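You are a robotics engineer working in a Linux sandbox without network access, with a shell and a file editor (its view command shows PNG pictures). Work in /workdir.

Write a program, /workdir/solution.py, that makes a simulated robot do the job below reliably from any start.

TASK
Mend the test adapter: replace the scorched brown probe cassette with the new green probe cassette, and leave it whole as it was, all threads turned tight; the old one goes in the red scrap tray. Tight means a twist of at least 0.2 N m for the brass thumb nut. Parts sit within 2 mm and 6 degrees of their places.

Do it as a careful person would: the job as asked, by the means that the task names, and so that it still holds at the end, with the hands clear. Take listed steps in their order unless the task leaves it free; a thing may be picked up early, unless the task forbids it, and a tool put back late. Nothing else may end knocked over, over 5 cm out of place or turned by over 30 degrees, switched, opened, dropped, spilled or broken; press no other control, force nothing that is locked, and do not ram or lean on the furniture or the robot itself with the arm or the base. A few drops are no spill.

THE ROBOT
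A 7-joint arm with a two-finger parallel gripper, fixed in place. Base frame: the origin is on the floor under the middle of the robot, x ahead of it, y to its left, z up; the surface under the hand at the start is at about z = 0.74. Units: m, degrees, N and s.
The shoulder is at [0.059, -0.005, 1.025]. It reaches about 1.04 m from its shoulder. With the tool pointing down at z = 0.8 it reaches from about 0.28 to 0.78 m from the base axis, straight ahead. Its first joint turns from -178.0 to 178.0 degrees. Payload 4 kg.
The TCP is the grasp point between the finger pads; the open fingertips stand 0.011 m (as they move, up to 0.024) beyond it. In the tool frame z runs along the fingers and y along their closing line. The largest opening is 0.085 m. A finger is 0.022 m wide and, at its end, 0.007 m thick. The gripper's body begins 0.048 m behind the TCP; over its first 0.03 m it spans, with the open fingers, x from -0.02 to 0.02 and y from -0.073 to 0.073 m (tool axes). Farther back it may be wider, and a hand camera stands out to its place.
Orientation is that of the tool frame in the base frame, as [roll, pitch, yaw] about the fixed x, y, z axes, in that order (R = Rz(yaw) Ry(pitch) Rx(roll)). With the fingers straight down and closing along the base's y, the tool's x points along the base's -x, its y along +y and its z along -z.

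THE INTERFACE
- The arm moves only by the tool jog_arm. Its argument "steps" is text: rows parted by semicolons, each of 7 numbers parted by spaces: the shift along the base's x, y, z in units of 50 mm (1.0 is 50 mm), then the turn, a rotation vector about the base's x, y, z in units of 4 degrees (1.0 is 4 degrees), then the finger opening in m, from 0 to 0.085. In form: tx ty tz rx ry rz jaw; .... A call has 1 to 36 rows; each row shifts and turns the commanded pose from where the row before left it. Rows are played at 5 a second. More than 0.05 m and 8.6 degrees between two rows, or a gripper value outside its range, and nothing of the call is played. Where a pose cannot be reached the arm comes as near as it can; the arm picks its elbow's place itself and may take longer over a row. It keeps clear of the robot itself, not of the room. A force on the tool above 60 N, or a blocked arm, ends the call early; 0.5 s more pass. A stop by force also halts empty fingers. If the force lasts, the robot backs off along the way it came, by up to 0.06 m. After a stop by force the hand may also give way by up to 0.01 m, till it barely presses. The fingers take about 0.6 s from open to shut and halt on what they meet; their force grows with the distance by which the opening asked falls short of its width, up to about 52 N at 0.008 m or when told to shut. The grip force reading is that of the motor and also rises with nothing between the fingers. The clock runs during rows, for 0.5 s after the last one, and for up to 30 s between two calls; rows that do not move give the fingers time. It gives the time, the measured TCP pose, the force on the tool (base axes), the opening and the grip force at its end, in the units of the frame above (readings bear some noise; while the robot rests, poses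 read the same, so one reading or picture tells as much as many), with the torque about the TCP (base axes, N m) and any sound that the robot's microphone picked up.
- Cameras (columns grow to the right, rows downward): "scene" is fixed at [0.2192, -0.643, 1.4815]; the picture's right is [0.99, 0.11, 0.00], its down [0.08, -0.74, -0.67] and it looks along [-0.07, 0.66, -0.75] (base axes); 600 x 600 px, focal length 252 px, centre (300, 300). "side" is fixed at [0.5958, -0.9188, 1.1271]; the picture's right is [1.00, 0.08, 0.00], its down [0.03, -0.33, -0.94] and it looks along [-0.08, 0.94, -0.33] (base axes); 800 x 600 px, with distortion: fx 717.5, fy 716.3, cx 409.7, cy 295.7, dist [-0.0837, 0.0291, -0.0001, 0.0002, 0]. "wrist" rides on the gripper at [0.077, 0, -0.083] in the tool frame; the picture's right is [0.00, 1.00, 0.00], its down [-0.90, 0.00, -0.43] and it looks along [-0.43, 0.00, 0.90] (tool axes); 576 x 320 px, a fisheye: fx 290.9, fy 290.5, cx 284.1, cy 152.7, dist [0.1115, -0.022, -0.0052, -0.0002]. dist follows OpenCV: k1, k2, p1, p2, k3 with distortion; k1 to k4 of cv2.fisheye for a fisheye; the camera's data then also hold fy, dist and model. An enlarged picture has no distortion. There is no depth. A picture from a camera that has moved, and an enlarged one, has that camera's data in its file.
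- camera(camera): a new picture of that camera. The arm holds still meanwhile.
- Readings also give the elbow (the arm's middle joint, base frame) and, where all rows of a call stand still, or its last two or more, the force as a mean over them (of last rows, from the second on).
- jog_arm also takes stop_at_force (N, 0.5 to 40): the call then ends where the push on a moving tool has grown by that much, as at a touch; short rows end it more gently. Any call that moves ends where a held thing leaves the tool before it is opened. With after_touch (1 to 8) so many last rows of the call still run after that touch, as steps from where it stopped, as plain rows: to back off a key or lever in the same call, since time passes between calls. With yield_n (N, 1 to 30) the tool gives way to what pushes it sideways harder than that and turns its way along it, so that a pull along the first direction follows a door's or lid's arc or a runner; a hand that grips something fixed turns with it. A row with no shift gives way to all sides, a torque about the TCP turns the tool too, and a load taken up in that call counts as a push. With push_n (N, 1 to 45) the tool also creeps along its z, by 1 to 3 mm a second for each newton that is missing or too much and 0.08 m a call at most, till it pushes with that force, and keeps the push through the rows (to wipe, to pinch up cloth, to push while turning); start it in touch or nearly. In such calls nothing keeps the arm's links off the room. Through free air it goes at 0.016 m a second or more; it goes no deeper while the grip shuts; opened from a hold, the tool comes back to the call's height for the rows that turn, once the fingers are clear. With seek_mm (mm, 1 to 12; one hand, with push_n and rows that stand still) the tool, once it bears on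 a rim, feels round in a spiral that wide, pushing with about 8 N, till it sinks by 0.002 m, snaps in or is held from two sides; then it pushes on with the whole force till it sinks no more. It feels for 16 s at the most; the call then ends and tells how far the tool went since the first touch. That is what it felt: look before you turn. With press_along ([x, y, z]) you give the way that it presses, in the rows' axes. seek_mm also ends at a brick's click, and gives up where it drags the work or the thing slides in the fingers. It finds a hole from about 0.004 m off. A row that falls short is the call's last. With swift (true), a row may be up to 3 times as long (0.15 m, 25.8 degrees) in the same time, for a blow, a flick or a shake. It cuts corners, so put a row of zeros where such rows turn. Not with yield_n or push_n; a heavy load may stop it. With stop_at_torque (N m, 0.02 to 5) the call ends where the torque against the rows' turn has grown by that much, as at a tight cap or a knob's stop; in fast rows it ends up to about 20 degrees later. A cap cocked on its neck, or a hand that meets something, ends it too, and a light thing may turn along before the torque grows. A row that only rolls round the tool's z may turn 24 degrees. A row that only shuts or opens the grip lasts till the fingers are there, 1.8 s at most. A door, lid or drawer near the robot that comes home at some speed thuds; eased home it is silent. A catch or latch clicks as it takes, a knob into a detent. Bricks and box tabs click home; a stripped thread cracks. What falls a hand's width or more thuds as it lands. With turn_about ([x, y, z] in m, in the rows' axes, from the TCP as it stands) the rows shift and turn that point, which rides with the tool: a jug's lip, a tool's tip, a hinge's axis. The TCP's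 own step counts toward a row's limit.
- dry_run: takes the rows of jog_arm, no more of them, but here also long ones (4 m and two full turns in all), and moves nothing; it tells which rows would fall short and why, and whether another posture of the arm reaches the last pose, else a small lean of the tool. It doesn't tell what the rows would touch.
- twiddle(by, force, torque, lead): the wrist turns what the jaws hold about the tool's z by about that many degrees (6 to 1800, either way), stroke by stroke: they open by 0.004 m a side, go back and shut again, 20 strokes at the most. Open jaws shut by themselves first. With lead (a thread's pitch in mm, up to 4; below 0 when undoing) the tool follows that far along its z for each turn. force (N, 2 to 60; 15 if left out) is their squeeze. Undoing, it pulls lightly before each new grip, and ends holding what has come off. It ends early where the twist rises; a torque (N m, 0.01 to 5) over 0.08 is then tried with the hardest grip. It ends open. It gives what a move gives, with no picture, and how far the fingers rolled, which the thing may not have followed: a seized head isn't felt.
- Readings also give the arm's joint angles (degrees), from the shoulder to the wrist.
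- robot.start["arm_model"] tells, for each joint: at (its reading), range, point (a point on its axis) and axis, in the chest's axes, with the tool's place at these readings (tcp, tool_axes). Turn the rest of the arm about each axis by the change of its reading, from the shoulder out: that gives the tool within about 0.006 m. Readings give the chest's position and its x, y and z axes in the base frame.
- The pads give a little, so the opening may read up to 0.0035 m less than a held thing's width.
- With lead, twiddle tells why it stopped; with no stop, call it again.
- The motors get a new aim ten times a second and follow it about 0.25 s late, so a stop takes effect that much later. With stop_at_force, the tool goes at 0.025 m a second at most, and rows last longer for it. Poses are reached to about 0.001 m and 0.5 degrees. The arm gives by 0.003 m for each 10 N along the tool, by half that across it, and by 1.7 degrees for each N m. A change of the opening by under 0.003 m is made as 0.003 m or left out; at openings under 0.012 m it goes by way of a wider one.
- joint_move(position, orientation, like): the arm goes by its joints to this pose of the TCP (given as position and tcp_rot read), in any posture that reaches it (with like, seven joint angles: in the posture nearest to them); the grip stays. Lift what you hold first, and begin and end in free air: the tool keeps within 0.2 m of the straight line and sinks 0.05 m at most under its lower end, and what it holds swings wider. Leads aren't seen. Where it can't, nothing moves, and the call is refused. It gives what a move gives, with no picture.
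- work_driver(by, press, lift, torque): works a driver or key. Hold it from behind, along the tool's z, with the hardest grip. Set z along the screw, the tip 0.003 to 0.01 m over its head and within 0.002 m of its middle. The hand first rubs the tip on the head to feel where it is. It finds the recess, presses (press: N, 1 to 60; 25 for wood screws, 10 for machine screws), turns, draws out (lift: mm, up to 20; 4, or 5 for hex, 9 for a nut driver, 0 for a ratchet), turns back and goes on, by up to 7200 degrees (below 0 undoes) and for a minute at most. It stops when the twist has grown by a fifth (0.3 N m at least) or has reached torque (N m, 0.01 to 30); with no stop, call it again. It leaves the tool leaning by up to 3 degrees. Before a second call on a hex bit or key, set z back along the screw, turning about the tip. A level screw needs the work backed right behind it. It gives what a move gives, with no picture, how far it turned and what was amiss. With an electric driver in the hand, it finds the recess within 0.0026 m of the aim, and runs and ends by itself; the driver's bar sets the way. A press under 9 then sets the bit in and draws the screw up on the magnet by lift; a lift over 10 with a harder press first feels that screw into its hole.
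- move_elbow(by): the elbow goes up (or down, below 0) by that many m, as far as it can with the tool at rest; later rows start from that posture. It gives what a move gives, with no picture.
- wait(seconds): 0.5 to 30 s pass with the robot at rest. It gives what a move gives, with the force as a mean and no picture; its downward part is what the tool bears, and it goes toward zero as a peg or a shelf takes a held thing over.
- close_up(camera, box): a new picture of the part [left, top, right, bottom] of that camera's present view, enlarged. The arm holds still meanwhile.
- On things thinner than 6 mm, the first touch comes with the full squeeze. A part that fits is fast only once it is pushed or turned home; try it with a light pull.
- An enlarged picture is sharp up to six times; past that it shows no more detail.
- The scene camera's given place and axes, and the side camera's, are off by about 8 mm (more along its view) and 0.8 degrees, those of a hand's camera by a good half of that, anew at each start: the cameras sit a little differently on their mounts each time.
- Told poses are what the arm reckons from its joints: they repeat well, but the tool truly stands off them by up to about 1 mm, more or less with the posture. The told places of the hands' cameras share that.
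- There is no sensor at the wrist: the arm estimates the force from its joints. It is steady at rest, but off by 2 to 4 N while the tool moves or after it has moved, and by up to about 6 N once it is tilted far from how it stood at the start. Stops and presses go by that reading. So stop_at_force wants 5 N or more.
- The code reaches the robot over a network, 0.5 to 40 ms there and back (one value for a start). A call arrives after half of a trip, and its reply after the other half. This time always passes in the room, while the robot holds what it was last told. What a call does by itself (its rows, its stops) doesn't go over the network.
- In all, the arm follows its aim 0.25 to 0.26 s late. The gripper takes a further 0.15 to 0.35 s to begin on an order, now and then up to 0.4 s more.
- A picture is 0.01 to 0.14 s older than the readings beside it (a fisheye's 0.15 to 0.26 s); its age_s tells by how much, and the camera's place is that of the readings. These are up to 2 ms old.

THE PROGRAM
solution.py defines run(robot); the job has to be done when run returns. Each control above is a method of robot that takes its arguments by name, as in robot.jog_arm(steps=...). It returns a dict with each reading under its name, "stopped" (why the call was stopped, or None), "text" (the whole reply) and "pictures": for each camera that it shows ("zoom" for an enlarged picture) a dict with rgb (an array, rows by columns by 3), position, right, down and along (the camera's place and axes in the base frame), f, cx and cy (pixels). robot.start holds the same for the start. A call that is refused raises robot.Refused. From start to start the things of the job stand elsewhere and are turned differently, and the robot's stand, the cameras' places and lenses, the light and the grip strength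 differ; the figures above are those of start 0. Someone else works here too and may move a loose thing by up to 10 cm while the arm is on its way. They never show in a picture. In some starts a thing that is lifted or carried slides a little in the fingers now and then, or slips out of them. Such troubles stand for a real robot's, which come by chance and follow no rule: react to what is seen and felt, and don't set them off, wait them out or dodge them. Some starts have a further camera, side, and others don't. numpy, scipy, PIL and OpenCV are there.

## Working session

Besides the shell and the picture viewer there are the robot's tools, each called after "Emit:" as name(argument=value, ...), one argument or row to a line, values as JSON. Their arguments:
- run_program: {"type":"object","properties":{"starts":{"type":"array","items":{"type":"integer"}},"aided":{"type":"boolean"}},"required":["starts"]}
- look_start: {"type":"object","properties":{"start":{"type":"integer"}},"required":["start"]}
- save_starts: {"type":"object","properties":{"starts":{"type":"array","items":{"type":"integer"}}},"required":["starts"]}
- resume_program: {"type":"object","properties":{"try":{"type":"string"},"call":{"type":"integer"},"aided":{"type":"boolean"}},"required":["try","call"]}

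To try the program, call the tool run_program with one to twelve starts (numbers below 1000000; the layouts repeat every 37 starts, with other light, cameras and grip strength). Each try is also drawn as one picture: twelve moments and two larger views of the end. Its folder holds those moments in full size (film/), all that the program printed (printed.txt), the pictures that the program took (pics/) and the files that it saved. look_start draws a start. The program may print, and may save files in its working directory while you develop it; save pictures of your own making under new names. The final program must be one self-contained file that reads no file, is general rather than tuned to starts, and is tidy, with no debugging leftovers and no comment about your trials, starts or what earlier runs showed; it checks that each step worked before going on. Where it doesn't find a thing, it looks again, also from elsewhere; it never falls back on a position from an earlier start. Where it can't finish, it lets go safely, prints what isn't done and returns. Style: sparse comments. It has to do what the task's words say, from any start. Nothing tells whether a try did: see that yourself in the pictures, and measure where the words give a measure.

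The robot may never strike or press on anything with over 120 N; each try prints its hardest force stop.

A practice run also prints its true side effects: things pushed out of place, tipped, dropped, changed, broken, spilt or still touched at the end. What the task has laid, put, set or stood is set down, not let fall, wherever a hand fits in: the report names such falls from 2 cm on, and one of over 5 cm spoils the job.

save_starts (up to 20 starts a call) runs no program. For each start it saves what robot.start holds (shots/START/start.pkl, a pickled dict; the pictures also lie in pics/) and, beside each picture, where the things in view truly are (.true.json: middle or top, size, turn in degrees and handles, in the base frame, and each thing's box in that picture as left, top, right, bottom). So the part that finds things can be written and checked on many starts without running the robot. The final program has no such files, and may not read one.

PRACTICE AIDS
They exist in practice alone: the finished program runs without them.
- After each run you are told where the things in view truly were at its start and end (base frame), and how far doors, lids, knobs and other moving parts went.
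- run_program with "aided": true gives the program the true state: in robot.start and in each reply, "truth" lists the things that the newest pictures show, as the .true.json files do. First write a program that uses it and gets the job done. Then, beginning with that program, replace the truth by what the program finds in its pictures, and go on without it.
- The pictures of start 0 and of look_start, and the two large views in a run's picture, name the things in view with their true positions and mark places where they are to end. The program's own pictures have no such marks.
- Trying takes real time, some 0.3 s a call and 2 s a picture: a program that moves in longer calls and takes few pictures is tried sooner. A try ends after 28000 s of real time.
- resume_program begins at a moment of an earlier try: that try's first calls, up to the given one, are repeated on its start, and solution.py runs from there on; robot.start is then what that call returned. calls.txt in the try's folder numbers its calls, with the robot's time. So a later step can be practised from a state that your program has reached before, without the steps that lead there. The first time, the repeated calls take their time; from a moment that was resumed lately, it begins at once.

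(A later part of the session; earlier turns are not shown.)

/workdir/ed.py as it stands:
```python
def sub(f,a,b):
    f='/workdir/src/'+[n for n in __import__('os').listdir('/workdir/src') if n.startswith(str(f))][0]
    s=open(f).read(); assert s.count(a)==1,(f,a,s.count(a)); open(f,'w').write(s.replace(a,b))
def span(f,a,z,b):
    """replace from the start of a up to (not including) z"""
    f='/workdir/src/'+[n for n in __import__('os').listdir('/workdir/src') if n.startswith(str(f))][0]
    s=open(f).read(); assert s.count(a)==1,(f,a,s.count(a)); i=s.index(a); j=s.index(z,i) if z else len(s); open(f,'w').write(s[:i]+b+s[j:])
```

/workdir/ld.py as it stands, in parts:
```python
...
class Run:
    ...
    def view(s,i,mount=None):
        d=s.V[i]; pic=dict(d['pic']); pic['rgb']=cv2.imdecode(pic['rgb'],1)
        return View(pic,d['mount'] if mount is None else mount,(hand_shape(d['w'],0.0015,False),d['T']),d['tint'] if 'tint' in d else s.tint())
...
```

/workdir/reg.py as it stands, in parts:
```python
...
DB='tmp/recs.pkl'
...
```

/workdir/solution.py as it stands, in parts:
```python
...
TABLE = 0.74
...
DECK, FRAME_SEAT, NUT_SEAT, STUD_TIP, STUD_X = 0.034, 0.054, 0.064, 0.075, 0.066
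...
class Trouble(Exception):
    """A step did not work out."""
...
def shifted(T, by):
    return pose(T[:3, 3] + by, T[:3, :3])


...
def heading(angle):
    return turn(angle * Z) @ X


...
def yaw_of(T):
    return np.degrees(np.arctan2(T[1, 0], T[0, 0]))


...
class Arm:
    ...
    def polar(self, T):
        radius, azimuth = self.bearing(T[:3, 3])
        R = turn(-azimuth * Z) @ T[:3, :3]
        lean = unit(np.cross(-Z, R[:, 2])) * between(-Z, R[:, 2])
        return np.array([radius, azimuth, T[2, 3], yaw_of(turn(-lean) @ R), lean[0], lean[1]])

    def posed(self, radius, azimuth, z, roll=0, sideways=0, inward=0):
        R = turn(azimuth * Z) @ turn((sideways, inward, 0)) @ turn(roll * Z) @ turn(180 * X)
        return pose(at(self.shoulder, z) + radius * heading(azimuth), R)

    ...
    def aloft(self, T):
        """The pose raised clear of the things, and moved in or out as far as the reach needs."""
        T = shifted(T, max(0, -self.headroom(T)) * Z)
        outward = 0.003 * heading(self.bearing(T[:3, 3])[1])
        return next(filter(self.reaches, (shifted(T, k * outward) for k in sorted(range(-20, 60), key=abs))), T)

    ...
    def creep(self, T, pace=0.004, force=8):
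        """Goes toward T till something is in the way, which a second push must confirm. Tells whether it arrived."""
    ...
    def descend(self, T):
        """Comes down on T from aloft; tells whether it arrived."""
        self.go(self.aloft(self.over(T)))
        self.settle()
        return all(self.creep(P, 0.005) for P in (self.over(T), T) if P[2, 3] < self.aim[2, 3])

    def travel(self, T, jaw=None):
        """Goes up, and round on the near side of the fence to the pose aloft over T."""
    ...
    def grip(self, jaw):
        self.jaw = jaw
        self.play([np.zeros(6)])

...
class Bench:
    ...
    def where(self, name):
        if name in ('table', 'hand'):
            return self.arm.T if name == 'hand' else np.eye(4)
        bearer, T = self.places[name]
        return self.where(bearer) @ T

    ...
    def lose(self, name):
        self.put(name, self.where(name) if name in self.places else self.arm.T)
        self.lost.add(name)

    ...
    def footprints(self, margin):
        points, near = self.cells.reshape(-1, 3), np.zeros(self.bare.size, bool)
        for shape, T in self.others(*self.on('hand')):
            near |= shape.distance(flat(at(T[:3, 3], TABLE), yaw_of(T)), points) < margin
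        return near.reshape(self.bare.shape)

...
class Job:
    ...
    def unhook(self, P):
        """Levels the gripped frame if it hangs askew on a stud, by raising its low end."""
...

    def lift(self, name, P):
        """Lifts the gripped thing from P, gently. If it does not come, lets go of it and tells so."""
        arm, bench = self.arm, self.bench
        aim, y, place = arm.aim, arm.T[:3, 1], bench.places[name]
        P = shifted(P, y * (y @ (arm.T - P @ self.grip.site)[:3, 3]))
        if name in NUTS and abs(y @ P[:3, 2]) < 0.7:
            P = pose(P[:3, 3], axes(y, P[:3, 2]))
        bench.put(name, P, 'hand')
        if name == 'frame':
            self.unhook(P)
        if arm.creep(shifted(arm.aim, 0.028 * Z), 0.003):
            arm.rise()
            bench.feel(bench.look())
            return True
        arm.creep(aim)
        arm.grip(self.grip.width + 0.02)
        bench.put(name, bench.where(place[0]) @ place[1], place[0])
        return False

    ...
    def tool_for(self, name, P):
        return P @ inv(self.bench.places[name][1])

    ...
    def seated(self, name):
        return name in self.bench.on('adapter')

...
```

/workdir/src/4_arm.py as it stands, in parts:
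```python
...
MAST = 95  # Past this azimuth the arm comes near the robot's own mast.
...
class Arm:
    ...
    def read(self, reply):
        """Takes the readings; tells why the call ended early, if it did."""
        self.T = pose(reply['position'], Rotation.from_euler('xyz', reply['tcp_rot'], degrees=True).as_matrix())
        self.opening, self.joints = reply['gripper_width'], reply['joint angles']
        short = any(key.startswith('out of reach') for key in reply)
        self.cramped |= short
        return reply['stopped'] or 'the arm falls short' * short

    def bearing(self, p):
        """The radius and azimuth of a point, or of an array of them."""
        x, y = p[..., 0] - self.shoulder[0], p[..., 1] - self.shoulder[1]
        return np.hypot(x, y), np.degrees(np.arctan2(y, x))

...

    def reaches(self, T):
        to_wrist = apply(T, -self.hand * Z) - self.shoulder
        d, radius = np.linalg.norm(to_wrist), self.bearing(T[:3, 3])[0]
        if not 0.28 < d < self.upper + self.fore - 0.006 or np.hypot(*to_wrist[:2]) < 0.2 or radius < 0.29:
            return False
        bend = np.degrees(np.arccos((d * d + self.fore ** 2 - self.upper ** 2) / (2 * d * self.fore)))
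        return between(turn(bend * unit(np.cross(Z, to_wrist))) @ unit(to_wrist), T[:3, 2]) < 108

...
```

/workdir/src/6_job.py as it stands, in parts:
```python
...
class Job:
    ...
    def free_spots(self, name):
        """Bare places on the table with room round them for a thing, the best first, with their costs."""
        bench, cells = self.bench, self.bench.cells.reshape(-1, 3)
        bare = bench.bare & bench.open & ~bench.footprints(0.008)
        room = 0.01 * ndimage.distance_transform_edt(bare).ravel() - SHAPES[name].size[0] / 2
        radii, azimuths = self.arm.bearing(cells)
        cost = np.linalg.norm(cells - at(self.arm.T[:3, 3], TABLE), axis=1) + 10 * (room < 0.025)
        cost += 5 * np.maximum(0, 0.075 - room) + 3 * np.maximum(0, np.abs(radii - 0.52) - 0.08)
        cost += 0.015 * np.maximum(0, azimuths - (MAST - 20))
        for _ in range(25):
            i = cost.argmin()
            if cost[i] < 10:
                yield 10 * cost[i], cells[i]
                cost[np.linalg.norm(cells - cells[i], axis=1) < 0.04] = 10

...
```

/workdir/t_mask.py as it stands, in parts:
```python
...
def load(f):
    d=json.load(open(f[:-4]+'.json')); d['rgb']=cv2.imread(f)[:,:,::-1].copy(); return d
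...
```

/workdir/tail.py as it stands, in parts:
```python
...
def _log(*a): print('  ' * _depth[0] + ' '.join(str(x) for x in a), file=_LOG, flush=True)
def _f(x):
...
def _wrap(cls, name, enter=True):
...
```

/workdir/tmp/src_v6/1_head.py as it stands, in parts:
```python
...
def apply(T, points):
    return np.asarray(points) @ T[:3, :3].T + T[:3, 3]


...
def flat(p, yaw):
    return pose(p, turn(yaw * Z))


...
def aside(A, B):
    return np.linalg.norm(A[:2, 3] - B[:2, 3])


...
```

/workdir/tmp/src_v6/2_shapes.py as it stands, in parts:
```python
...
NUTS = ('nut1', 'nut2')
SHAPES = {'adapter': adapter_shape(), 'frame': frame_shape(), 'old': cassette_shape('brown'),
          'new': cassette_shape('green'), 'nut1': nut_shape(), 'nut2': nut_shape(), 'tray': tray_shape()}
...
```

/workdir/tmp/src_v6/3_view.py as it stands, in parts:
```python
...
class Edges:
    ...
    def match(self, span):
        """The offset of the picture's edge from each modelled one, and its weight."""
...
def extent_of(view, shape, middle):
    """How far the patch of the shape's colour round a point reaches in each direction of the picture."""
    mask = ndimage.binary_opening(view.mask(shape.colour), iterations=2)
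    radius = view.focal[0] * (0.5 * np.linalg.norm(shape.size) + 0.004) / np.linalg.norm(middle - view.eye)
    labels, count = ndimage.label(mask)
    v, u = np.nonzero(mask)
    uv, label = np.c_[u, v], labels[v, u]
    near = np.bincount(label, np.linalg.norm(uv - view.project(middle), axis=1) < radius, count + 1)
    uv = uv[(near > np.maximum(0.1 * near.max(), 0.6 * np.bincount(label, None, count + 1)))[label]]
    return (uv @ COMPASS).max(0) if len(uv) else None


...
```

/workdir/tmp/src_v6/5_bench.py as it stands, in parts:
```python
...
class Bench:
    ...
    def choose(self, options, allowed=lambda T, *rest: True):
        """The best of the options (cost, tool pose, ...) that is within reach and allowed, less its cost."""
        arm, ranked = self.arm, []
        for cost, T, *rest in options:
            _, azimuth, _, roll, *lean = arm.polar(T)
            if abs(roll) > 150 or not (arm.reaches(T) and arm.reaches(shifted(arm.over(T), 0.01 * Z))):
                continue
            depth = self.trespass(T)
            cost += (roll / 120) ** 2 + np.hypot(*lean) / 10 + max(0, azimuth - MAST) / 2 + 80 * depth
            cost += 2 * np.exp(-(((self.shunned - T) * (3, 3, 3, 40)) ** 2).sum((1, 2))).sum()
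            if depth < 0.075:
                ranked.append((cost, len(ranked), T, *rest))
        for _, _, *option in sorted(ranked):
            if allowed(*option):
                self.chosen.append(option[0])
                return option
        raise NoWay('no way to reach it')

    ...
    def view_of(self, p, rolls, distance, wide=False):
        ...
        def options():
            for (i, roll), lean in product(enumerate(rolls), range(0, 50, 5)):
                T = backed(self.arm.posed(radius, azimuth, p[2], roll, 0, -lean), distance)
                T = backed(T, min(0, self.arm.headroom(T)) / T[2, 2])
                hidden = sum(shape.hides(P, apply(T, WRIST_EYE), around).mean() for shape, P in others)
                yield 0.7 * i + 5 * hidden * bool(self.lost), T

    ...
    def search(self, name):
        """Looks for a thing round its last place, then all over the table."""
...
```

```bash
cd /workdir && cat > t_slip.py <<'EOF'
import glob,re,ast,numpy as np
out=[]
for f in sorted(glob.glob('runs/0[123]*/log.txt')):
    L=open(f).read().split('\n'); nuts=None; ctx=[]
    for i,l in enumerate(L):
        m=re.match(r'\s*> (take|park|seat|lift|unscrew) (\w+)',l)
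        if m: ctx=m.groups()
        if 'TRUTH nut' in l: nuts=ast.literal_eval(l.split('TRUTH nut ')[1])
        if 'left the tool' in l and '. jog_arm' in l and ctx and ctx[1].startswith('nut') and nuts and 'DROP' not in ''.join(L[i-4:i]):
            p=np.array(ast.literal_eval(re.search(r' t [\d.]+ (\[[^\]]*\])',l)[1]))
            other=[n[0] for n in nuts]; 
            last=None
            for l2 in L[i+1:i+40]:
                if 'TRUTH nut' in l2: last=ast.literal_eval(l2.split('TRUTH nut ')[1])
                if '> take' in l2 or '> put_on' in l2: break
            if not last: out.append((f,ctx[0],p[2],-1,0,0)); continue
            new=[n for n in last if n[0] not in other] or last
            n=min(new,key=lambda n:np.linalg.norm(np.array(n[0])[:2]-p[:2]))
            out.append((f,ctx[0],p[2],np.linalg.norm(np.array(n[0])[:2]-p[:2]),n[0][2],n[2]))
print(len(out))
for o in sorted(out,key=lambda o:o[3]): print(o[0][5:-8],o[1],'z %.3f d %.3f endz %.3f tilt %s'%o[2:])
EOF
python3 t_slip.py
```

```text
28
019_start3 lift z 0.891 d -1.000 endz 0.000 tilt 0
019_start3 lift z 0.892 d -1.000 endz 0.000 tilt 0
017_start3 lift z 0.870 d 0.000 endz 0.818 tilt 0
023_start231 lift z 0.821 d 0.001 endz 0.748 tilt 0
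017_start3 lift z 0.854 d 0.001 endz 0.818 tilt 0
022_start0 lift z 0.788 d 0.001 endz 0.748 tilt 0
032_start20023 park z 0.840 d 0.001 endz 0.748 tilt 0
021_start134 lift z 0.795 d 0.001 endz 0.748 tilt 0
013_start0 lift z 0.865 d 0.001 endz 0.818 tilt 0
020_start23 lift z 0.788 d 0.004 endz 0.748 tilt 0
029_start9 lift z 0.794 d 0.010 endz 0.750 tilt 45
019_start35 lift z 0.859 d 0.010 endz 0.748 tilt 180
032_start20005 park z 0.802 d 0.013 endz 0.750 tilt 45
022_start29 lift z 0.795 d 0.014 endz 0.750 tilt 45
022_start29 lift z 0.793 d 0.015 endz 0.748 tilt 0
016_start6 lift z 0.862 d 0.016 endz 0.748 tilt 0
019_start29 park z 0.779 d 0.027 endz 0.750 tilt 45
032_start20005 lift z 0.864 d 0.038 endz 0.748 tilt 180
031_start20017 lift z 0.863 d 0.044 endz 0.748 tilt 180
022_start6 lift z 0.865 d 0.044 endz 0.752 tilt 180
019_start29 lift z 0.797 d 0.050 endz 0.748 tilt 180
032_start20029 park z 0.862 d 0.054 endz 0.748 tilt 180
022_start6 lift z 0.825 d 0.062 endz 0.752 tilt 180
031_start20017 park z 0.842 d 0.068 endz 0.748 tilt 180
017_start13 lift z 0.861 d 0.099 endz 0.753 tilt 90
020_start23 park z 0.865 d 0.101 endz 0.753 tilt 90
019_start35 lift z 0.862 d 0.104 endz 0.748 tilt 180
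029_start20036 park z 0.868 d 0.106 endz 0.748 tilt 180
```

```bash
cd /workdir && python3 - <<'EOF'
from ed import *
sub(3,'''    mask = ndimage.binary_opening(view.mask(shape.colour), iterations=2)
    radius = view.focal[0] * (0.5 * np.linalg.norm(shape.size) + 0.004) / np.linalg.norm(middle - view.eye)
''','''    per_m = view.focal[0] / np.linalg.norm(middle - view.eye)
    radius, line = per_m * (0.5 * np.linalg.norm(shape.size) + 0.004), 2 * round(per_m * 0.0022) + 1
    mask = ndimage.binary_opening(view.mask(shape.colour), cv2.getStructuringElement(cv2.MORPH_ELLIPSE, (line, line)))
''')
sub(3,'''reaches in each direction of the picture."""''','''reaches each way in the picture, thin lines aside."""''')
sub(4,'''    def reaches(self, T):
        to_wrist = apply(T, -self.hand * Z) - self.shoulder
        d, radius = np.linalg.norm(to_wrist), self.bearing(T[:3, 3])[0]
        if not 0.28 < d < self.upper + self.fore - 0.006 or np.hypot(*to_wrist[:2]) < 0.2 or radius < 0.29:
''','''    def to_wrist(self, T):
        return apply(T, -self.hand * Z) - self.shoulder

    def reaches(self, T):
        to_wrist = self.to_wrist(T)
        d, radius = np.linalg.norm(to_wrist), self.bearing(T[:3, 3])[0]
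        if not 0.245 < d < self.upper + self.fore - 0.006 or np.hypot(*to_wrist[:2]) < 0.2 or radius < 0.23:
''')
sub(5,'''            cost += 2 * np.exp(''','''            cost += 100 * max(0, 0.28 - np.linalg.norm(arm.to_wrist(T)))
            cost += 2 * np.exp(''')
sub(5,"product(enumerate(rolls), range(0, 50, 5))","product(enumerate(rolls), (*range(0, 50, 5), -10, -20))")
sub(6,'''        cost += 0.015 * np.maximum(0, azimuths - (MAST - 20))
''','''        cost += 0.015 * np.maximum(0, azimuths - (MAST - 20)) + 3 * np.maximum(0, 0.15 - inland) * (name in NUTS)
''')
sub(6,'''        room = 0.01 * ndimage.distance_transform_edt(bare).ravel() - SHAPES[name].size[0] / 2
''','''        room, inland = (0.01 * ndimage.distance_transform_edt(area).ravel() for area in (bare, bench.top))
        room -= SHAPES[name].size[0] / 2
''')
EOF
ALL=1 python3 - <<'EOF'
import re,pickle,os
from reg import *
db=pickle.load(open(DB,'rb'))
R=Run('032_start20005')
for a,c,p in ((117,118,(0.4844,-0.0165,0.74)),(126,127,(0.4878,-0.0076,0.77))):
    db[f'032_start20005:{a}']=dict(run='032_start20005',name='nut2',rough=flat(np.array(p),0),V=[R.V[a],R.V[c]],ids=(a,c),truth=([0.484,-0.017,0.748],82.0,180))
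pickle.dump(db,open(DB,'wb'))
EOF
OMP_NUM_THREADS=1 python3 reg.py test 032_start -v; (OMP_NUM_THREADS=1 nohup python3 reg.py test . > tmp/reg_disc.txt 2>&1 &)
for s in 20014; do n=$(grep -n "DROP" runs/032_start$s/log.txt | head -1 | cut -d: -f1); sed -n "$n,\$p" runs/032_start$s/log.txt | grep -v "close_up\|camera\|joint_move\|sightings" | cut -c1-190 | awk '/TRUTH/{l=$0;next} /jog_arm/&&!/TOUCH/{next} {if(l!=""){print l;l=""};print}' | head -48; echo; done
```

```text
ok  032_20005:117 nut2 0.69 err [0.1, -0.0, 0.0] tilt 180/180 z 0.748 table 7.6s
ok  032_20005:126 nut2 0.73 err [0.1, 0.1, 0.0] tilt 180/180 z 0.748 table 8.7s
2 of 2
  DROP nut1 <0.5148 0.5105 0.8632 y178.5 t-11.3> [8.2964, -7.7098]
      TRUTH nut [([0.52, 0.49, 0.783], 50.0, 8), ([0.505, 0.458, 0.812], -40.0, 0)]
! take_off Trouble('let fall on purpose')
> free_hand
  . wait 0.5 t 277.2 [0.5271, 0.5191, 0.8632] [168.7, -1.4, 178.6] F [-1.8, 1.2, -2.4] w 0.0853 J3 -36.2 J7 122.1  {'stops so far': 1}
> search nut1
  < choose . = [<0.5157 0.5112 0.9592 y-1.8 t-5.0>] (0.0s)
  < choose . = [<0.5157 0.5112 0.9592 y98.4 t-5.0>] (0.0s)
  > recognise nut1 <0.5213 0.4913 0.7800 y0.0 t0.0>
    < choose . = [<0.5213 0.4913 0.8605 y-8.2 t0.0>] (0.1s)
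    < choose . = [<0.5213 0.4913 0.8605 y102.0 t0.0>] (0.1s)
    fit [v13 v14] brass n 33 score 0.78 <0.5196 0.4916 0.7756 y0.0 t2.4> d [0.1, 0.1, -1.0] (2.8s)
  < recognise = True (13.2s)
> take_off nut1
  > take nut1
    > approach nut1
      ! choose NoWay('no way to reach it')
      < choose . . = [<0.5243 0.4958 0.8077 y44.6 t-0.0> 0.047 [<0.0042 0.0042 0.0110 y-135.0 t-0.0> 0.025 0.003 0.009]] (3.8s)
      fit [v15] brass n 5 score 0.76 <0.5204 0.4915 0.7756 y-1.1 t0.0> d [0.3, -0.1, 0.0] (0.7s)
    > shut_on nut1
      fit [v16] brass n 5 score 0.73 <0.5205 0.4919 0.7756 y-1.6 t0.0> d [0.1, 0.3, 0.0] (0.7s)
    > lift nut1 <0.5205 0.4919 0.7756 y-1.6 t0.0>
      . jog_arm 12 8 t 329.0 [0.5252, 0.4955, 0.8106] [-179.9, -0.1, 44.0] F [-1.5, 1.6, -3.2] w 0.0248 J3 -5.9 J7 -4.9 stopped in row 4: TOUCH {'stops so far': 1}
          TRUTH nut [([0.521, 0.49, 0.786], 51.0, 3), ([0.505, 0.458, 0.812], -40.0, 0)]
      . jog_arm 11 8 t 330.4 [0.5251, 0.4953, 0.8107] [-179.9, -0.1, 44.0] F [-1.9, 1.8, -3.7] w 0.0248 J3 -5.8 J7 -4.9 stopped in row 4: TOUCH {'stops so far': 1}
          TRUTH nut [([0.52, 0.49, 0.783], 51.0, 8), ([0.505, 0.458, 0.812], -40.0, 0)]
    < lift = False (2.3s)
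  ! take Trouble('the thumb nut is stuck')
! take_off Trouble('the thumb nut is stuck')
> free_hand
  . wait 0.5 t 334.3 [0.5253, 0.4954, 0.8078] [-179.9, 0.0, 44.0] F [-0.9, 1.2, -1.6] w 0.0448 J3 -5.8 J7 -4.9  {'stops so far': 1}
> search nut1
  < choose . = [<0.5086 0.4792 0.9592 y-3.2 t-5.0>] (0.2s)
  < choose . = [<0.5086 0.4792 0.9592 y97.0 t-5.0>] (0.1s)
  > recognise nut1 <0.5205 0.4949 0.7800 y0.0 t0.0>
    < choose . = [<0.5205 0.4949 0.8605 y-47.9 t-0.0>] (0.2s)
    < choose . = [<0.5205 0.4949 0.8605 y62.2 t0.0>] (0.2s)
    fit [v19 v20] brass n 33 score 0.78 <0.5205 0.4918 0.7754 y-0.0 t2.2> d [-0.3, -0.5, -0.7] (8.0s)
  < recognise = True (39.3s)
> take_off nut1
  > take nut1
    > approach nut1
      ! choose NoWay('no way to reach it')
      < choose . . = [<0.5251 0.4964 0.8076 y44.6 t-0.0> 0.047 [<0.0042 0.0042 0.0110 y-135.0 t-0.0> 0.025 0.003 0.009]] (3.8s)
      fit [v21] brass n 5 score 0.75 <0.5214 0.4924 0.7754 y-0.9 t0.0> d [0.6, 0.2, 0.0] (0.3s)
    > shut_on nut1
      fit [v22] brass n 5 score 0.69 <0.5213 0.4926 0.7754 y-0.7 t0.0> d [-0.1, 0.2, 0.0] (0.4s)
          TRUTH nut [([0.521, 0.49, 0.783], 51.0, 8), ([0.505, 0.458, 0.812], -40.0, 0)]
```

```bash
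cd /workdir && python3 ev.py 032_start20014 2>&1 | head -40 | cut -c1-200; echo; python3 ev.py 032_start20005 2>&1 | head -16 | cut -c1-200;  echo; python3 ev.py 032_start20003 2>&1 | sed -n 8,24p | cut -c1-200
```

```text
41 > take_off nut1
91 DROP nut1 
121 rec nut1 True [v13 v14] brass score 0.78 <0.5196 0.4916 0.7756 y0.0 t2.4> TRUTH [([0.52, 0.49, 0.783], 50.0, 8), ([0.505, 0.458, 0.812], -40.0, 0)]
122 > take_off nut1
125 ! choose NoWay('no way to reach it')
148 ! take Trouble('the thumb nut is stuck')
175 rec nut1 True [v19 v20] brass score 0.78 <0.5205 0.4918 0.7754 y-0.0 t2.2> TRUTH [([0.52, 0.49, 0.783], 51.0, 8), ([0.505, 0.458, 0.812], -40.0, 0)]
176 > take_off nut1
179 ! choose NoWay('no way to reach it')
204 ! take Trouble('the thumb nut is stuck')
229 rec nut1 True [v25 v26] brass score 0.81 <0.5209 0.4919 0.7757 y-0.1 t2.0> TRUTH [([0.521, 0.49, 0.783], 52.0, 8), ([0.505, 0.458, 0.812], -40.0, 0)]
230 > take_off nut1
233 ! choose NoWay('no way to reach it')
256 ! take Trouble('the thumb nut is stuck')
282 rec nut1 True [v31 v32] brass score 0.83 <0.5209 0.4925 0.7754 y0.0 t1.5> TRUTH [([0.521, 0.491, 0.783], 53.0, 8), ([0.505, 0.458, 0.812], -40.0, 0)]
283 > take_off nut1
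286 ! choose NoWay('no way to reach it')
311 ! take Trouble('the thumb nut is stuck')
338 rec nut1 True [v37 v38] brass score 0.84 <0.5214 0.4934 0.7752 y0.1 t2.1> TRUTH [([0.522, 0.492, 0.783], 57.0, 8), ([0.505, 0.458, 0.812], -40.0, 0)]
339 > take_off nut1
342 ! choose NoWay('no way to reach it')
377 > park nut1
400 > release nut1 <0.3801 0.3599 0.7400 y-131.6 t0.0> table
408 ! release Trouble('the thumb nut is not where it should be')  | [v43] brass score 0.35 <0.3818 0.3577 0.7400 y-131.5 t0.0> d [1.7, -2.2, 0.0]
434 rec nut1 True [v46 v47] brass score 0.84 <0.3870 0.3654 0.7450 y-8.5 t46.5> TRUTH [([0.384, 0.359, 0.75], 29.0, 45), ([0.505, 0.458, 0.812], -40.0, 0)]
435 > take_off nut2
507 > park nut2
525 > release nut2 <0.4301 0.2699 0.7400 y-143.9 t0.0> table
532 > take_off frame
560 DROP frame
584 rec frame True [v61 v62] blue score 0.94 <0.5455 0.3913 0.7398 y57.5 t0.8> TRUTH [([0.546, 0.39, 0.745], -123.0, 0)]
585 > scrap
618 DROP old <
645 rec old True [v69 v70] brown score 0.97 <0.7245 0.2090 0.7403 y66.1 t0.1> TRUTH [([0.725, 0.208, 0.755], -114.0, 0)]
646 > scrap
705 > release old <0.6118 0.2743 0.7440 y-44.9 t0.0> tray
713 > put_on new
745 DROP new <
770 rec new True [v82 v83] green score 0.98 <0.3228 0.6345 0.7400 y144.5 t0.7> TRUTH [([0.323, 0.634, 0.755], -35.0, 0)]
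771 > put_on new

41 > take_off nut1
114 DROP nut1 
142 rec nut1 True [v15 v16] brass score 0.78 <0.4375 0.3849 0.7898 y-0.0 t-1.3> TRUTH [([0.436, 0.385, 0.782], 100.0, 180), ([0.414, 0.255, 0.812], -83.0, 0)]
143 > take_off nut1
146 ! choose NoWay('no way to reach it')
178 ! take Trouble('the thumb nut is stuck')
206 rec nut1 True [v21 v22] brass score 0.76 <0.4393 0.3860 0.7899 y0.2 t-1.3> TRUTH [([0.438, 0.386, 0.782], 94.0, 180), ([0.414, 0.255, 0.812], -83.0, 0)]
207 > take_off nut1
210 ! choose NoWay('no way to reach it')
243 > park nut1
262 > release nut1 <0.3699 0.5100 0.7560 y58.7 t0.0> table
269 > take_off nut2
333 DROP nut2 
360 rec nut2 True [v34 v35] brass score 0.81 <0.4996 0.2524 0.7561 y0.1 t-1.5> TRUTH [([0.371, 0.514, 0.748], 161.0, 180), ([0.498, 0.252, 0.748], 170.0, 180)]
361 > take_off frame
395 DROP frame

248 DROP frame
274 rec frame True [v26 v27] blue score 0.90 <0.4694 0.4044 0.7623 y16.8 t56.0> TRUTH [([0.467, 0.409, 0.765], 17.0, 56)]
275 > take_off frame
297 ! shut_on Trouble('the fingers missed the clamping frame')
328 rec frame True [v32 v33] blue score 0.92 <0.4677 0.4171 0.7601 y17.2 t47.4> TRUTH [([0.465, 0.421, 0.763], 17.0, 47)]
329 > take_off frame
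344 ! shut_on Trouble('the fingers missed the clamping frame')
376 rec frame True [v38 v39] blue score 0.93 <0.4619 0.4342 0.7403 y24.1 t1.2> TRUTH [([0.46, 0.435, 0.745], 24.0, 0)]
377 > scrap
412 DROP old <
439 rec old True [v46 v47] brown score 0.98 <0.6201 0.2015 0.7404 y137.2 t0.1> TRUTH [([0.619, 0.202, 0.755], -43.0, 0)]
440 > scrap
495 > release old <0.7543 0.2008 0.7440 y134.8 t0.0> tray
503 > put_on new
534 ! choose NoWay('no way to reach it')
536 > park new
558 > release new <0.3199 0.5401 0.7400 y64.3 t0.0> table
```

```bash
cd /workdir && python3 - <<'EOF'
from ed import *
sub(6,'''    def lift(self, name, P):''','''    def draw_out(self, name, P):
        """Draws the gripped nut out from under the frame, if that hangs over it."""
        def gap(way):
            return SHAPES[name].gap(shifted(P, way + 0.008 * Z), SHAPES['frame'], self.bench.where('frame'))

        if gap(0 * X) < 0.001:
            way = max((0.015 * heading(angle) for angle in range(0, 360, 15)), key=gap)
            self.arm.creep(shifted(self.arm.aim, way + 0.002 * Z), 0.003)

    def lift(self, name, P):''')
sub(6,'''            self.unhook(P)
''','''            self.unhook(P)
        elif name in NUTS and self.seated('frame'):
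            self.draw_out(name, P)
''')
EOF
cat > stress5.py <<'EOF'


# ======== development: leave things at awkward places ========
_take = Job.take
_rng = [None]
_dropped = Counter()
def _take2(self, name):
    _take(self, name)
    arm, bench = self.arm, self.bench
    if _rng[0] is None: _rng[0] = np.random.default_rng([5, int(abs(arm.T[0, 3]) * 1e4)])
    rng = _rng[0]
    key = (name, self.seated('new'))
    if _dropped[key] or arm.T[2, 2] > -0.97: return
    A = bench.where('adapter')
    if name == 'nut1':
        # on the deck, then nudged under the frame
        for side in rng.permutation([-1, 1]):
            p = apply(A, (rng.choice([-1, 1]) * rng.uniform(0.068, 0.08), side * 0.045, DECK))
            opts = [self.tool_for(name, flat(p, yaw_of(bench.where(name)) + a)) for a in range(0, 360, 5)]
            opts = [T for T in opts if abs(T[:3, 1] @ A[:3, 0]) > 0.995 and abs(arm.polar(T)[3]) < 140 and arm.reaches(arm.aloft(T)) and arm.reaches(T)]
            if opts: break
        else: return
        T = opts[0]
        arm.travel(T); arm.descend(shifted(T, 0.002 * Z))
        arm.creep(shifted(arm.aim, -side * rng.uniform(0.006, 0.009) * A[:3, 1]), 0.002)
    elif name in ('old', 'new') or name == 'nut2' and not self.seated('new'):
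        # by the near edge of the table
        inland = ndimage.distance_transform_edt(bench.low & bench.top)
        ok = (np.abs(inland - (3 if name == 'nut2' else 5)) < 0.6) & ~bench.footprints(0.075) & bench.bare & (bench.radii > 0.25) & (bench.radii < 0.55) & (ndimage.distance_transform_edt(bench.top) < 6.5)
        cand = bench.cells[ok]
        if not len(cand): return
        cand = cand[np.argsort(arm.bearing(cand)[0])][:25]
        p = cand[rng.integers(len(cand))]
        T = shifted(arm.posed(*arm.bearing(p), 0, rng.uniform(-60, 60)), (arm.T[2, 3] - bench.where(name)[2, 3] + TABLE + 0.003) * Z)
        if not arm.reaches(T): return
        arm.travel(T); arm.descend(T)
    else: return
    _dropped[key] += 1
    _log('DROP', name, _f(T))
    arm.grip(self.grip.width + 0.012)
    bench.lose(name)
    raise Trouble('left on purpose')
Job.take = _take2
_wrap(Job, 'draw_out')
TRIES = 8
EOF
cat src/*.py tail.py stress5.py > solution.py; python3 -c "import ast;ast.parse(open('solution.py').read())"; cat tmp/reg_disc.txt
```

```text
(no output)
```

Emit:
run_program(
  starts=[20010,20005,20014,20017,20025,20007],
  aided=true,
)

```text
start 20010: the program ran to its end; ended at 1656 s after 510 calls; force stops 0; side effects: none; picture: runs/034_start20010/film.png
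truly, at the start (base frame, m): grey test adapter middle [0.426, -0.058, 0.778], turned -100.0 degrees; green probe cassette middle [0.602, 0.079, 0.755], turned 124.0 degrees; blue clamping frame middle [0.427, -0.058, 0.799], turned -100.0 degrees; brass thumb nut middle [0.438, 0.007, 0.812], turned -100.0 degrees; brass thumb nut middle [0.415, -0.123, 0.812], turned -100.0 degrees; scorched brown probe cassette middle [0.427, -0.058, 0.789], turned -100.0 degrees; red scrap tray top [0.575, -0.24, 0.744], turned -90.0 degrees; red scrap tray middle [0.575, -0.24, 0.755], turned -90.0 degrees; leaflet middle [0.778, -0.018, 0.873], turned -90.0 degrees
truly, at the end (base frame, m): grey test adapter middle [0.426, -0.058, 0.778], turned -100.0 degrees; green probe cassette middle [0.426, -0.058, 0.789], turned 80.0 degrees; blue clamping frame middle [0.427, -0.058, 0.799], turned -100.0 degrees; brass thumb nut middle [0.438, 0.007, 0.812], turned 110.0 degrees; brass thumb nut middle [0.415, -0.123, 0.812], turned -178.0 degrees; scorched brown probe cassette middle [0.575, -0.241, 0.759], turned 90.0 degrees; red scrap tray top [0.575, -0.24, 0.744], turned -90.0 degrees; leaflet middle [0.778, -0.018, 0.873], turned -90.0 degrees; red scrap tray middle [0.575, -0.24, 0.755], turned -90.0 degrees
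Trouble: left on purpose.
Trouble: left on purpose.
Trouble: left on purpose.
Trouble: left on purpose.
Trouble: left on purpose.
Done.
real 789 s, 96 views

start 20005: the program ran to its end; ended at 2229 s after 795 calls; force stops 0; side effects: none; picture: runs/034_start20005/film.png
truly, at the start (base frame, m): grey test adapter middle [0.405, 0.32, 0.778], turned -83.0 degrees; green probe cassette middle [0.348, 0.664, 0.755], turned 156.0 degrees; blue clamping frame middle [0.406, 0.321, 0.799], turned -83.0 degrees; brass thumb nut middle [0.399, 0.386, 0.812], turned -83.0 degrees; brass thumb nut middle [0.414, 0.255, 0.812], turned -83.0 degrees; scorched brown probe cassette middle [0.406, 0.321, 0.789], turned -83.0 degrees; red scrap tray top [0.647, 0.237, 0.744], turned -45.0 degrees; red scrap tray middle [0.647, 0.237, 0.755], turned -45.0 degrees
truly, at the end (base frame, m): grey test adapter middle [0.405, 0.354, 0.778], turned -87.0 degrees; green probe cassette middle [0.406, 0.353, 0.789], turned 93.0 degrees; blue clamping frame middle [0.406, 0.354, 0.799], turned -87.0 degrees; brass thumb nut middle [0.402, 0.419, 0.812], turned -74.0 degrees; brass thumb nut middle [0.409, 0.288, 0.812], turned 7.0 degrees; scorched brown probe cassette middle [0.638, 0.246, 0.759], turned -46.0 degrees; red scrap tray top [0.647, 0.237, 0.744], turned -45.0 degrees; red scrap tray middle [0.647, 0.237, 0.755], turned -45.0 degrees
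Trouble: left on purpose.
Trouble: left on purpose.
Trouble: stopped in row 9: the held thing left the tool; the commanded pose is now the measured one.
Trouble: the brown cassette does not show in the fingers.
Trouble: the brown cassette does not show in the fingers.
Trouble: the brown cassette does not go into the tray.
Trouble: there is no free place on the table.
Trouble: stopped in row 9: the held thing left the tool; the commanded pose is now the measured one.
Trouble: no way to reach it.
Trouble: no way to reach it.
Trouble: left on purpose.
Trouble: the test adapter is not where it should be.
Trouble: stopped in row 10: the held thing left the tool; the commanded pose is now the measured one.
Trouble: left on purpose.
Done.
real 1056 s, 163 views

start 20014: the program ran to its end; ended at 1674 s after 508 calls; force stops 0; side effects: none; picture: runs/034_start20014/film.png
truly, at the start (base frame, m): grey test adapter middle [0.454, 0.5, 0.778], turned -40.0 degrees; green probe cassette middle [0.314, 0.729, 0.755], turned 19.0 degrees; blue clamping frame middle [0.454, 0.5, 0.799], turned -40.0 degrees; brass thumb nut middle [0.404, 0.542, 0.812], turned -40.0 degrees; brass thumb nut middle [0.505, 0.458, 0.812], turned -40.0 degrees; scorched brown probe cassette middle [0.454, 0.5, 0.789], turned -40.0 degrees; red scrap tray top [0.612, 0.272, 0.744], turned -45.0 degrees
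truly, at the end (base frame, m): grey test adapter middle [0.454, 0.499, 0.778], turned -40.0 degrees; green probe cassette middle [0.455, 0.5, 0.789], turned -40.0 degrees; blue clamping frame middle [0.454, 0.5, 0.799], turned -39.0 degrees; brass thumb nut middle [0.404, 0.542, 0.812], turned -162.0 degrees; brass thumb nut middle [0.505, 0.458, 0.812], turned -174.0 degrees; scorched brown probe cassette middle [0.612, 0.272, 0.759], turned 135.0 degrees; red scrap tray top [0.612, 0.272, 0.744], turned -45.0 degrees; red scrap tray middle [0.612, 0.272, 0.755], turned -45.0 degrees
Trouble: left on purpose.
Trouble: left on purpose.
Trouble: left on purpose.
Trouble: left on purpose.
Trouble: left on purpose.
Done.
real 804 s, 98 views

start 20017: the program ran to its end; ended at 1662 s after 513 calls; force stops 0; side effects: none; picture: runs/034_start20017/film.png
truly, at the start (base frame, m): grey test adapter middle [0.509, -0.082, 0.778], turned -70.0 degrees; green probe cassette middle [0.44, 0.126, 0.755], turned 58.0 degrees; blue clamping frame middle [0.51, -0.082, 0.799], turned -70.0 degrees; brass thumb nut middle [0.487, -0.02, 0.812], turned -70.0 degrees; brass thumb nut middle [0.533, -0.144, 0.812], turned -70.0 degrees; scorched brown probe cassette middle [0.51, -0.082, 0.789], turned -70.0 degrees; red scrap tray top [0.575, -0.34, 0.744], turned -90.0 degrees; red scrap tray middle [0.575, -0.34, 0.755], turned -90.0 degrees; leaflet middle [0.838, -0.167, 0.873], turned -71.0 degrees
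truly, at the end (base frame, m): grey test adapter middle [0.509, -0.082, 0.778], turned -70.0 degrees; green probe cassette middle [0.51, -0.082, 0.789], turned 110.0 degrees; blue clamping frame middle [0.511, -0.082, 0.799], turned -70.0 degrees; brass thumb nut middle [0.487, -0.02, 0.812], turned 106.0 degrees; brass thumb nut middle [0.533, -0.144, 0.812], turned 54.0 degrees; scorched brown probe cassette middle [0.576, -0.34, 0.759], turned -90.0 degrees; red scrap tray top [0.575, -0.34, 0.744], turned -90.0 degrees; leaflet middle [0.838, -0.167, 0.873], turned -71.0 degrees
Trouble: left on purpose.
Trouble: left on purpose.
Trouble: stopped in row 7: the held thing left the tool; the commanded pose is now the measured one.
Trouble: stopped in row 13: the held thing left the tool; the commanded pose is now the measured one.
Trouble: left on purpose.
Trouble: left on purpose.
Trouble: left on purpose.
Done.
real 815 s, 104 views

start 20025: the program ran to its end; ended at 1710 s after 506 calls; force stops 0; side effects: none; picture: runs/034_start20025/film.png
truly, at the start (base frame, m): grey test adapter middle [0.538, 0.052, 0.778], turned -58.0 degrees; green probe cassette middle [0.722, 0.158, 0.755], turned 62.0 degrees; blue clamping frame middle [0.539, 0.053, 0.799], turned -58.0 degrees; brass thumb nut middle [0.504, 0.109, 0.812], turned -58.0 degrees; brass thumb nut middle [0.574, -0.003, 0.812], turned -58.0 degrees; scorched brown probe cassette middle [0.539, 0.053, 0.789], turned -58.0 degrees; red scrap tray top [0.575, -0.19, 0.744], turned -90.0 degrees; red scrap tray middle [0.575, -0.19, 0.755], turned -90.0 degrees; leaflet middle [0.926, -0.171, 0.873], turned -85.0 degrees
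truly, at the end (base frame, m): grey test adapter middle [0.538, 0.052, 0.778], turned -58.0 degrees; green probe cassette middle [0.538, 0.053, 0.789], turned 122.0 degrees; blue clamping frame middle [0.538, 0.052, 0.799], turned -58.0 degrees; brass thumb nut middle [0.503, 0.109, 0.812], turned -37.0 degrees; brass thumb nut middle [0.573, -0.003, 0.812], turned -116.0 degrees; scorched brown probe cassette middle [0.575, -0.19, 0.759], turned -90.0 degrees; red scrap tray top [0.575, -0.19, 0.744], turned -90.0 degrees; red scrap tray middle [0.575, -0.19, 0.755], turned -90.0 degrees
Trouble: left on purpose.
Trouble: left on purpose.
Trouble: left on purpose.
Trouble: left on purpose.
Trouble: left on purpose.
Done.
real 822 s, 98 views

start 20007: the program ran to its end; ended at 1660 s after 525 calls; force stops 0; side effects: none; picture: runs/034_start20007/film.png
truly, at the start (base frame, m): grey test adapter middle [0.423, 0.219, 0.778], turned -26.0 degrees; green probe cassette middle [0.272, 0.398, 0.755], turned -70.0 degrees; blue clamping frame middle [0.423, 0.219, 0.799], turned -26.0 degrees; brass thumb nut middle [0.364, 0.248, 0.812], turned -26.0 degrees; brass thumb nut middle [0.483, 0.191, 0.812], turned -26.0 degrees; scorched brown probe cassette middle [0.423, 0.219, 0.789], turned -26.0 degrees; red scrap tray top [0.647, 0.237, 0.744], turned -45.0 degrees; red scrap tray middle [0.647, 0.237, 0.755], turned -45.0 degrees
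truly, at the end (base frame, m): grey test adapter middle [0.423, 0.219, 0.778], turned -26.0 degrees; green probe cassette middle [0.423, 0.22, 0.789], turned -26.0 degrees; blue clamping frame middle [0.424, 0.22, 0.799], turned -26.0 degrees; brass thumb nut middle [0.364, 0.248, 0.812], turned -141.0 degrees; brass thumb nut middle [0.483, 0.191, 0.812], turned -90.0 degrees; scorched brown probe cassette middle [0.648, 0.237, 0.759], turned -45.0 degrees; red scrap tray top [0.647, 0.237, 0.744], turned -45.0 degrees; red scrap tray middle [0.647, 0.237, 0.755], turned -45.0 degrees
Trouble: left on purpose.
Trouble: left on purpose.
Trouble: left on purpose.
Trouble: left on purpose.
Trouble: left on purpose.
Trouble: the thumb nut is not between the fingers.
Done.
real 820 s, 102 views
```

```bash
cd /workdir && python3 ev.py 032_start20005 >/dev/null; python3 ev.py 034_start20005 2>&1 | sed -n 10,48p | cut -c1-210; grep -n "TRUTH adapter" runs/034_start20005/log.txt | cut -c1-100 | tail -8; grep -A3 "> draw_out" runs/034_start200{10,14,17}/log.txt | grep -A2 jog_arm | grep "jog_arm 8" | cut -c1-170 | head; cat tmp/reg_disc.txt
```

```text
298 > take_off frame
327 > park frame
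352 > release frame <0.1999 0.5000 0.7400 y74.4 t0.0> table
360 > scrap
382 ! lift Trouble('stopped in row 9: the held thing left the tool; the commanded po
388 > park old
400 ! feel Trouble('the brown cassette does not show in the fingers')  | [v38] brown score -0.25 <0.3554 0.5132 0.8397 y60.3 t25.1> d [-3.9, -6.9, 4.7]
406 > park old
412 ! feel Trouble('the brown cassette does not show in the fingers')  | [v39] brown score -0.25 <0.3501 0.5121 0.8401 y91.0 t24.8> d [0.1, -7.9, 4.7]
415 > let_go
443 rec old False [v42 v43] brown score 0.51 <0.3374 0.4799 0.7916 y1.7 t-87.1> TRUTH [([0.349, 0.497, 0.785], 89.0, 90)]
463 rec old False [v47 v48] brown score 0.31 <0.3357 0.4976 0.7894 y12.0 t89.2> TRUTH [([0.349, 0.497, 0.785], 89.0, 90)]
492 rec old False [v47 v48] brown score 0.31 <0.3357 0.4976 0.7894 y12.0 t89.2> TRUTH [([0.349, 0.497, 0.785], 89.0, 90)]
505 rec old True [v55 v56] brown score 0.86 <0.3507 0.5015 0.7849 y50.6 t-89.8> TRUTH [([0.349, 0.497, 0.785], 89.0, 90)]
506 > scrap
558 ! scrap Trouble('the brown cassette does not go into the tray')
561 > park old
635 ! park Trouble('there is no free place on the table')
639 > park old
706 ! park Trouble('stopped in row 9: the held thing left the tool; the commanded po
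708 > let_go
742 rec old True [v73 v74] brown score 0.99 <0.6923 0.0413 0.7716 y120.4 t-0.9> TRUTH [([0.691, 0.042, 0.755], 121.0, 180)]
764 rec tray True [v77 v78] red score 0.96 <0.6482 0.2368 0.7404 y134.9 t0.5> TRUTH [([0.647, 0.237, 0.755], -45.0, 0)]
765 > scrap
798 ! choose NoWay('no way to reach it')
803 > park old
826 > release old <0.5491 0.0500 0.7850 y-85.3 t90.0> table
834 > scrap
874 ! choose NoWay('no way to reach it')
878 > park old
904 > release old <0.5505 0.0200 0.7850 y93.5 t90.0> table
912 > scrap
974 > release old <0.6388 0.2466 0.7440 y134.6 t0.0> tray
982 > put_on new
1019 DROP new <
1046 rec new True [v102 v103] green score 0.95 <0.2723 0.2409 0.7395 y101.5 t0.4> TRUTH [([0.271, 0.241, 0.755], 102.0, 0)]
1047 > put_on new
1084 ! seat Trouble('the test adapter is not where it should be')  | [v107] grey score 0.45 <0.4079 0.3447 0.7400 y93.1 t0.0> d [0.6, 23.9, 0.0]
1088 > park new
3:      TRUTH adapter [([0.405, 0.32, 0.778], -83.0, 0)]
53:          TRUTH adapter [([0.405, 0.321, 0.778], -83.0, 0)]
396:        TRUTH adapter [([0.405, 0.353, 0.778], -87.0, 0)]
1473:      TRUTH adapter [([0.405, 0.354, 0.778], -87.0, 0)]
runs/034_start20010/log.txt-        . jog_arm 8 8 t 343.6 [0.499, 0.0028, 0.804] [-179.7, 19.9, -0.1] F [-1.7, 1.3, -0.2] w 0.0243 J3 -13.9 J7 -8.5  
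runs/034_start20010/log.txt-      . jog_arm 8 12 t 1003.8 [0.483, 0.1505, 0.8206] [179.9, 0.1, -10.6] F [0.8, -0.3, -0.6] w 0.0243 J3 -9.5 J7 -37.8  
runs/034_start20010/log.txt-        . jog_arm 8 8 t 1067.2 [0.499, -0.0023, 0.8079] [-179.8, -0.1, -16.1] F [-0.5, -0.3, 0.1] w 0.0247 J3 -4.7 J7 -19.4  
runs/034_start20010/log.txt-      . jog_arm 8 12 t 1378.8 [0.2808, 0.1399, 0.8206] [-179.9, -0.1, 29.5] F [2.1, -0.3, -1.0] w 0.0247 J3 -3.6 J7 -5.6  
runs/034_start20014/log.txt-        . jog_arm 8 8 t 342.1 [0.4752, 0.414, 0.8024] [179.8, 0.1, 59.5] F [1.5, 3.4, -1.2] w 0.0248 J3 -5.9 J7 10.7  
runs/034_start20014/log.txt-      . jog_arm 8 12 t 1074.0 [0.4306, 0.3202, 0.8203] [-179.7, 0.0, 41.1] F [-0.1, -0.4, -2.0] w 0.0252 J3 5.9 J7 5.4  
runs/034_start20014/log.txt-        . jog_arm 8 8 t 1137.0 [0.4311, 0.5876, 0.8024] [179.9, -0.3, 59.8] F [0.6, 0.5, -0.4] w 0.0244 J3 4.0 J7 3.5  
runs/034_start20014/log.txt-      . jog_arm 8 12 t 1410.8 [0.2996, 0.1805, 0.8201] [179.9, 0.0, 29.3] F [0.7, 2.5, 0.0] w 0.0244 J3 -4.8 J7 -12.2  
runs/034_start20017/log.txt-      . jog_arm 8 12 t 337.9 [0.5273, -0.0037, 0.8543] [-180.0, 5.3, 29.7] F [-1.3, 0.2, -1.5] w 0.0253 J3 -17.7 J7 15.7  
runs/034_start20017/log.txt-      . jog_arm 8 12 t 1020.2 [0.6214, 0.0696, 0.8205] [179.8, 0.1, -23.0] F [-0.7, 0.9, -1.3] w 0.025 J3 10.9 J7 -23.1  
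BAD 016_15:85 nut1 0.71 err [-0.9, 0.2, -0.7] tilt 180/157 z 0.819 table 7.6s
BAD 016_15:102 nut1 MISSED 0.72 truth ([0.606, -0.17, 0.748], -29.0, 0)
BAD 016_4:106 nut1 nothing there: True 0.58
BAD 016_4:131 nut2 MISSED -9.00 truth ([0.656, -0.009, 0.812], -88.0, 0)
BAD 016_8:15 nut1 MISSED -9.00 truth ([0.574, -0.003, 0.812], -58.0, 0)
BAD 019_30:24 adapter MISSED -0.22 truth ([0.426, -0.058, 0.778], -100.0, 0)
BAD 020_23:103 nut1 0.73 err [0.5, 2.5, 2.4] tilt 159/180 z 0.748 table 15.0s
BAD 020_7:39 frame nothing there: True 0.92
255 of 263
```

```bash
cd /workdir && ls && cat build.sh && wc -l src/*.py && sed -n 370,425p runs/034_start20005/printed.txt | cut -c1-260
```

```text
ba.py
build.sh
colstat.py
crop.py
dev.py
ed.py
ev.py
ld.py
lg.sh
mont.py
pics
reg.py
runs
shots
showshots.py
solution.py
src
start0
stress.py
stress2.py
stress3.py
stress4.py
stress5.py
summ.py
t1.py
t2.py
t3.py
t4.py
t5.py
t_ax.py
t_cast.py
t_cast2.py
t_cast3.py
t_grasp.py
t_map.py
t_mask.py
t_nut.py
t_nut2.py
t_nut3.py
t_rec.py
t_slip.py
t_surv.py
tail.py
tmp
#!/bin/bash
cd /workdir
if [ "$1" = final ]; then cat src/*.py > solution.py
elif [ "$1" = stress ]; then cat src/*.py tail.py stress.py > solution.py; echo "_SEED, _P = $2, $3" >> solution.py
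else cat src/*.py tail.py > solution.py; fi
python3 -m pyflakes solution.py 2>/dev/null; python3 -c "import ast;ast.parse(open('solution.py').read())" && wc -l solution.py
  129 src/1_head.py
  244 src/2_shapes.py
  351 src/3_view.py
  192 src/4_arm.py
  334 src/5_bench.py
  472 src/6_job.py
 1722 total
```

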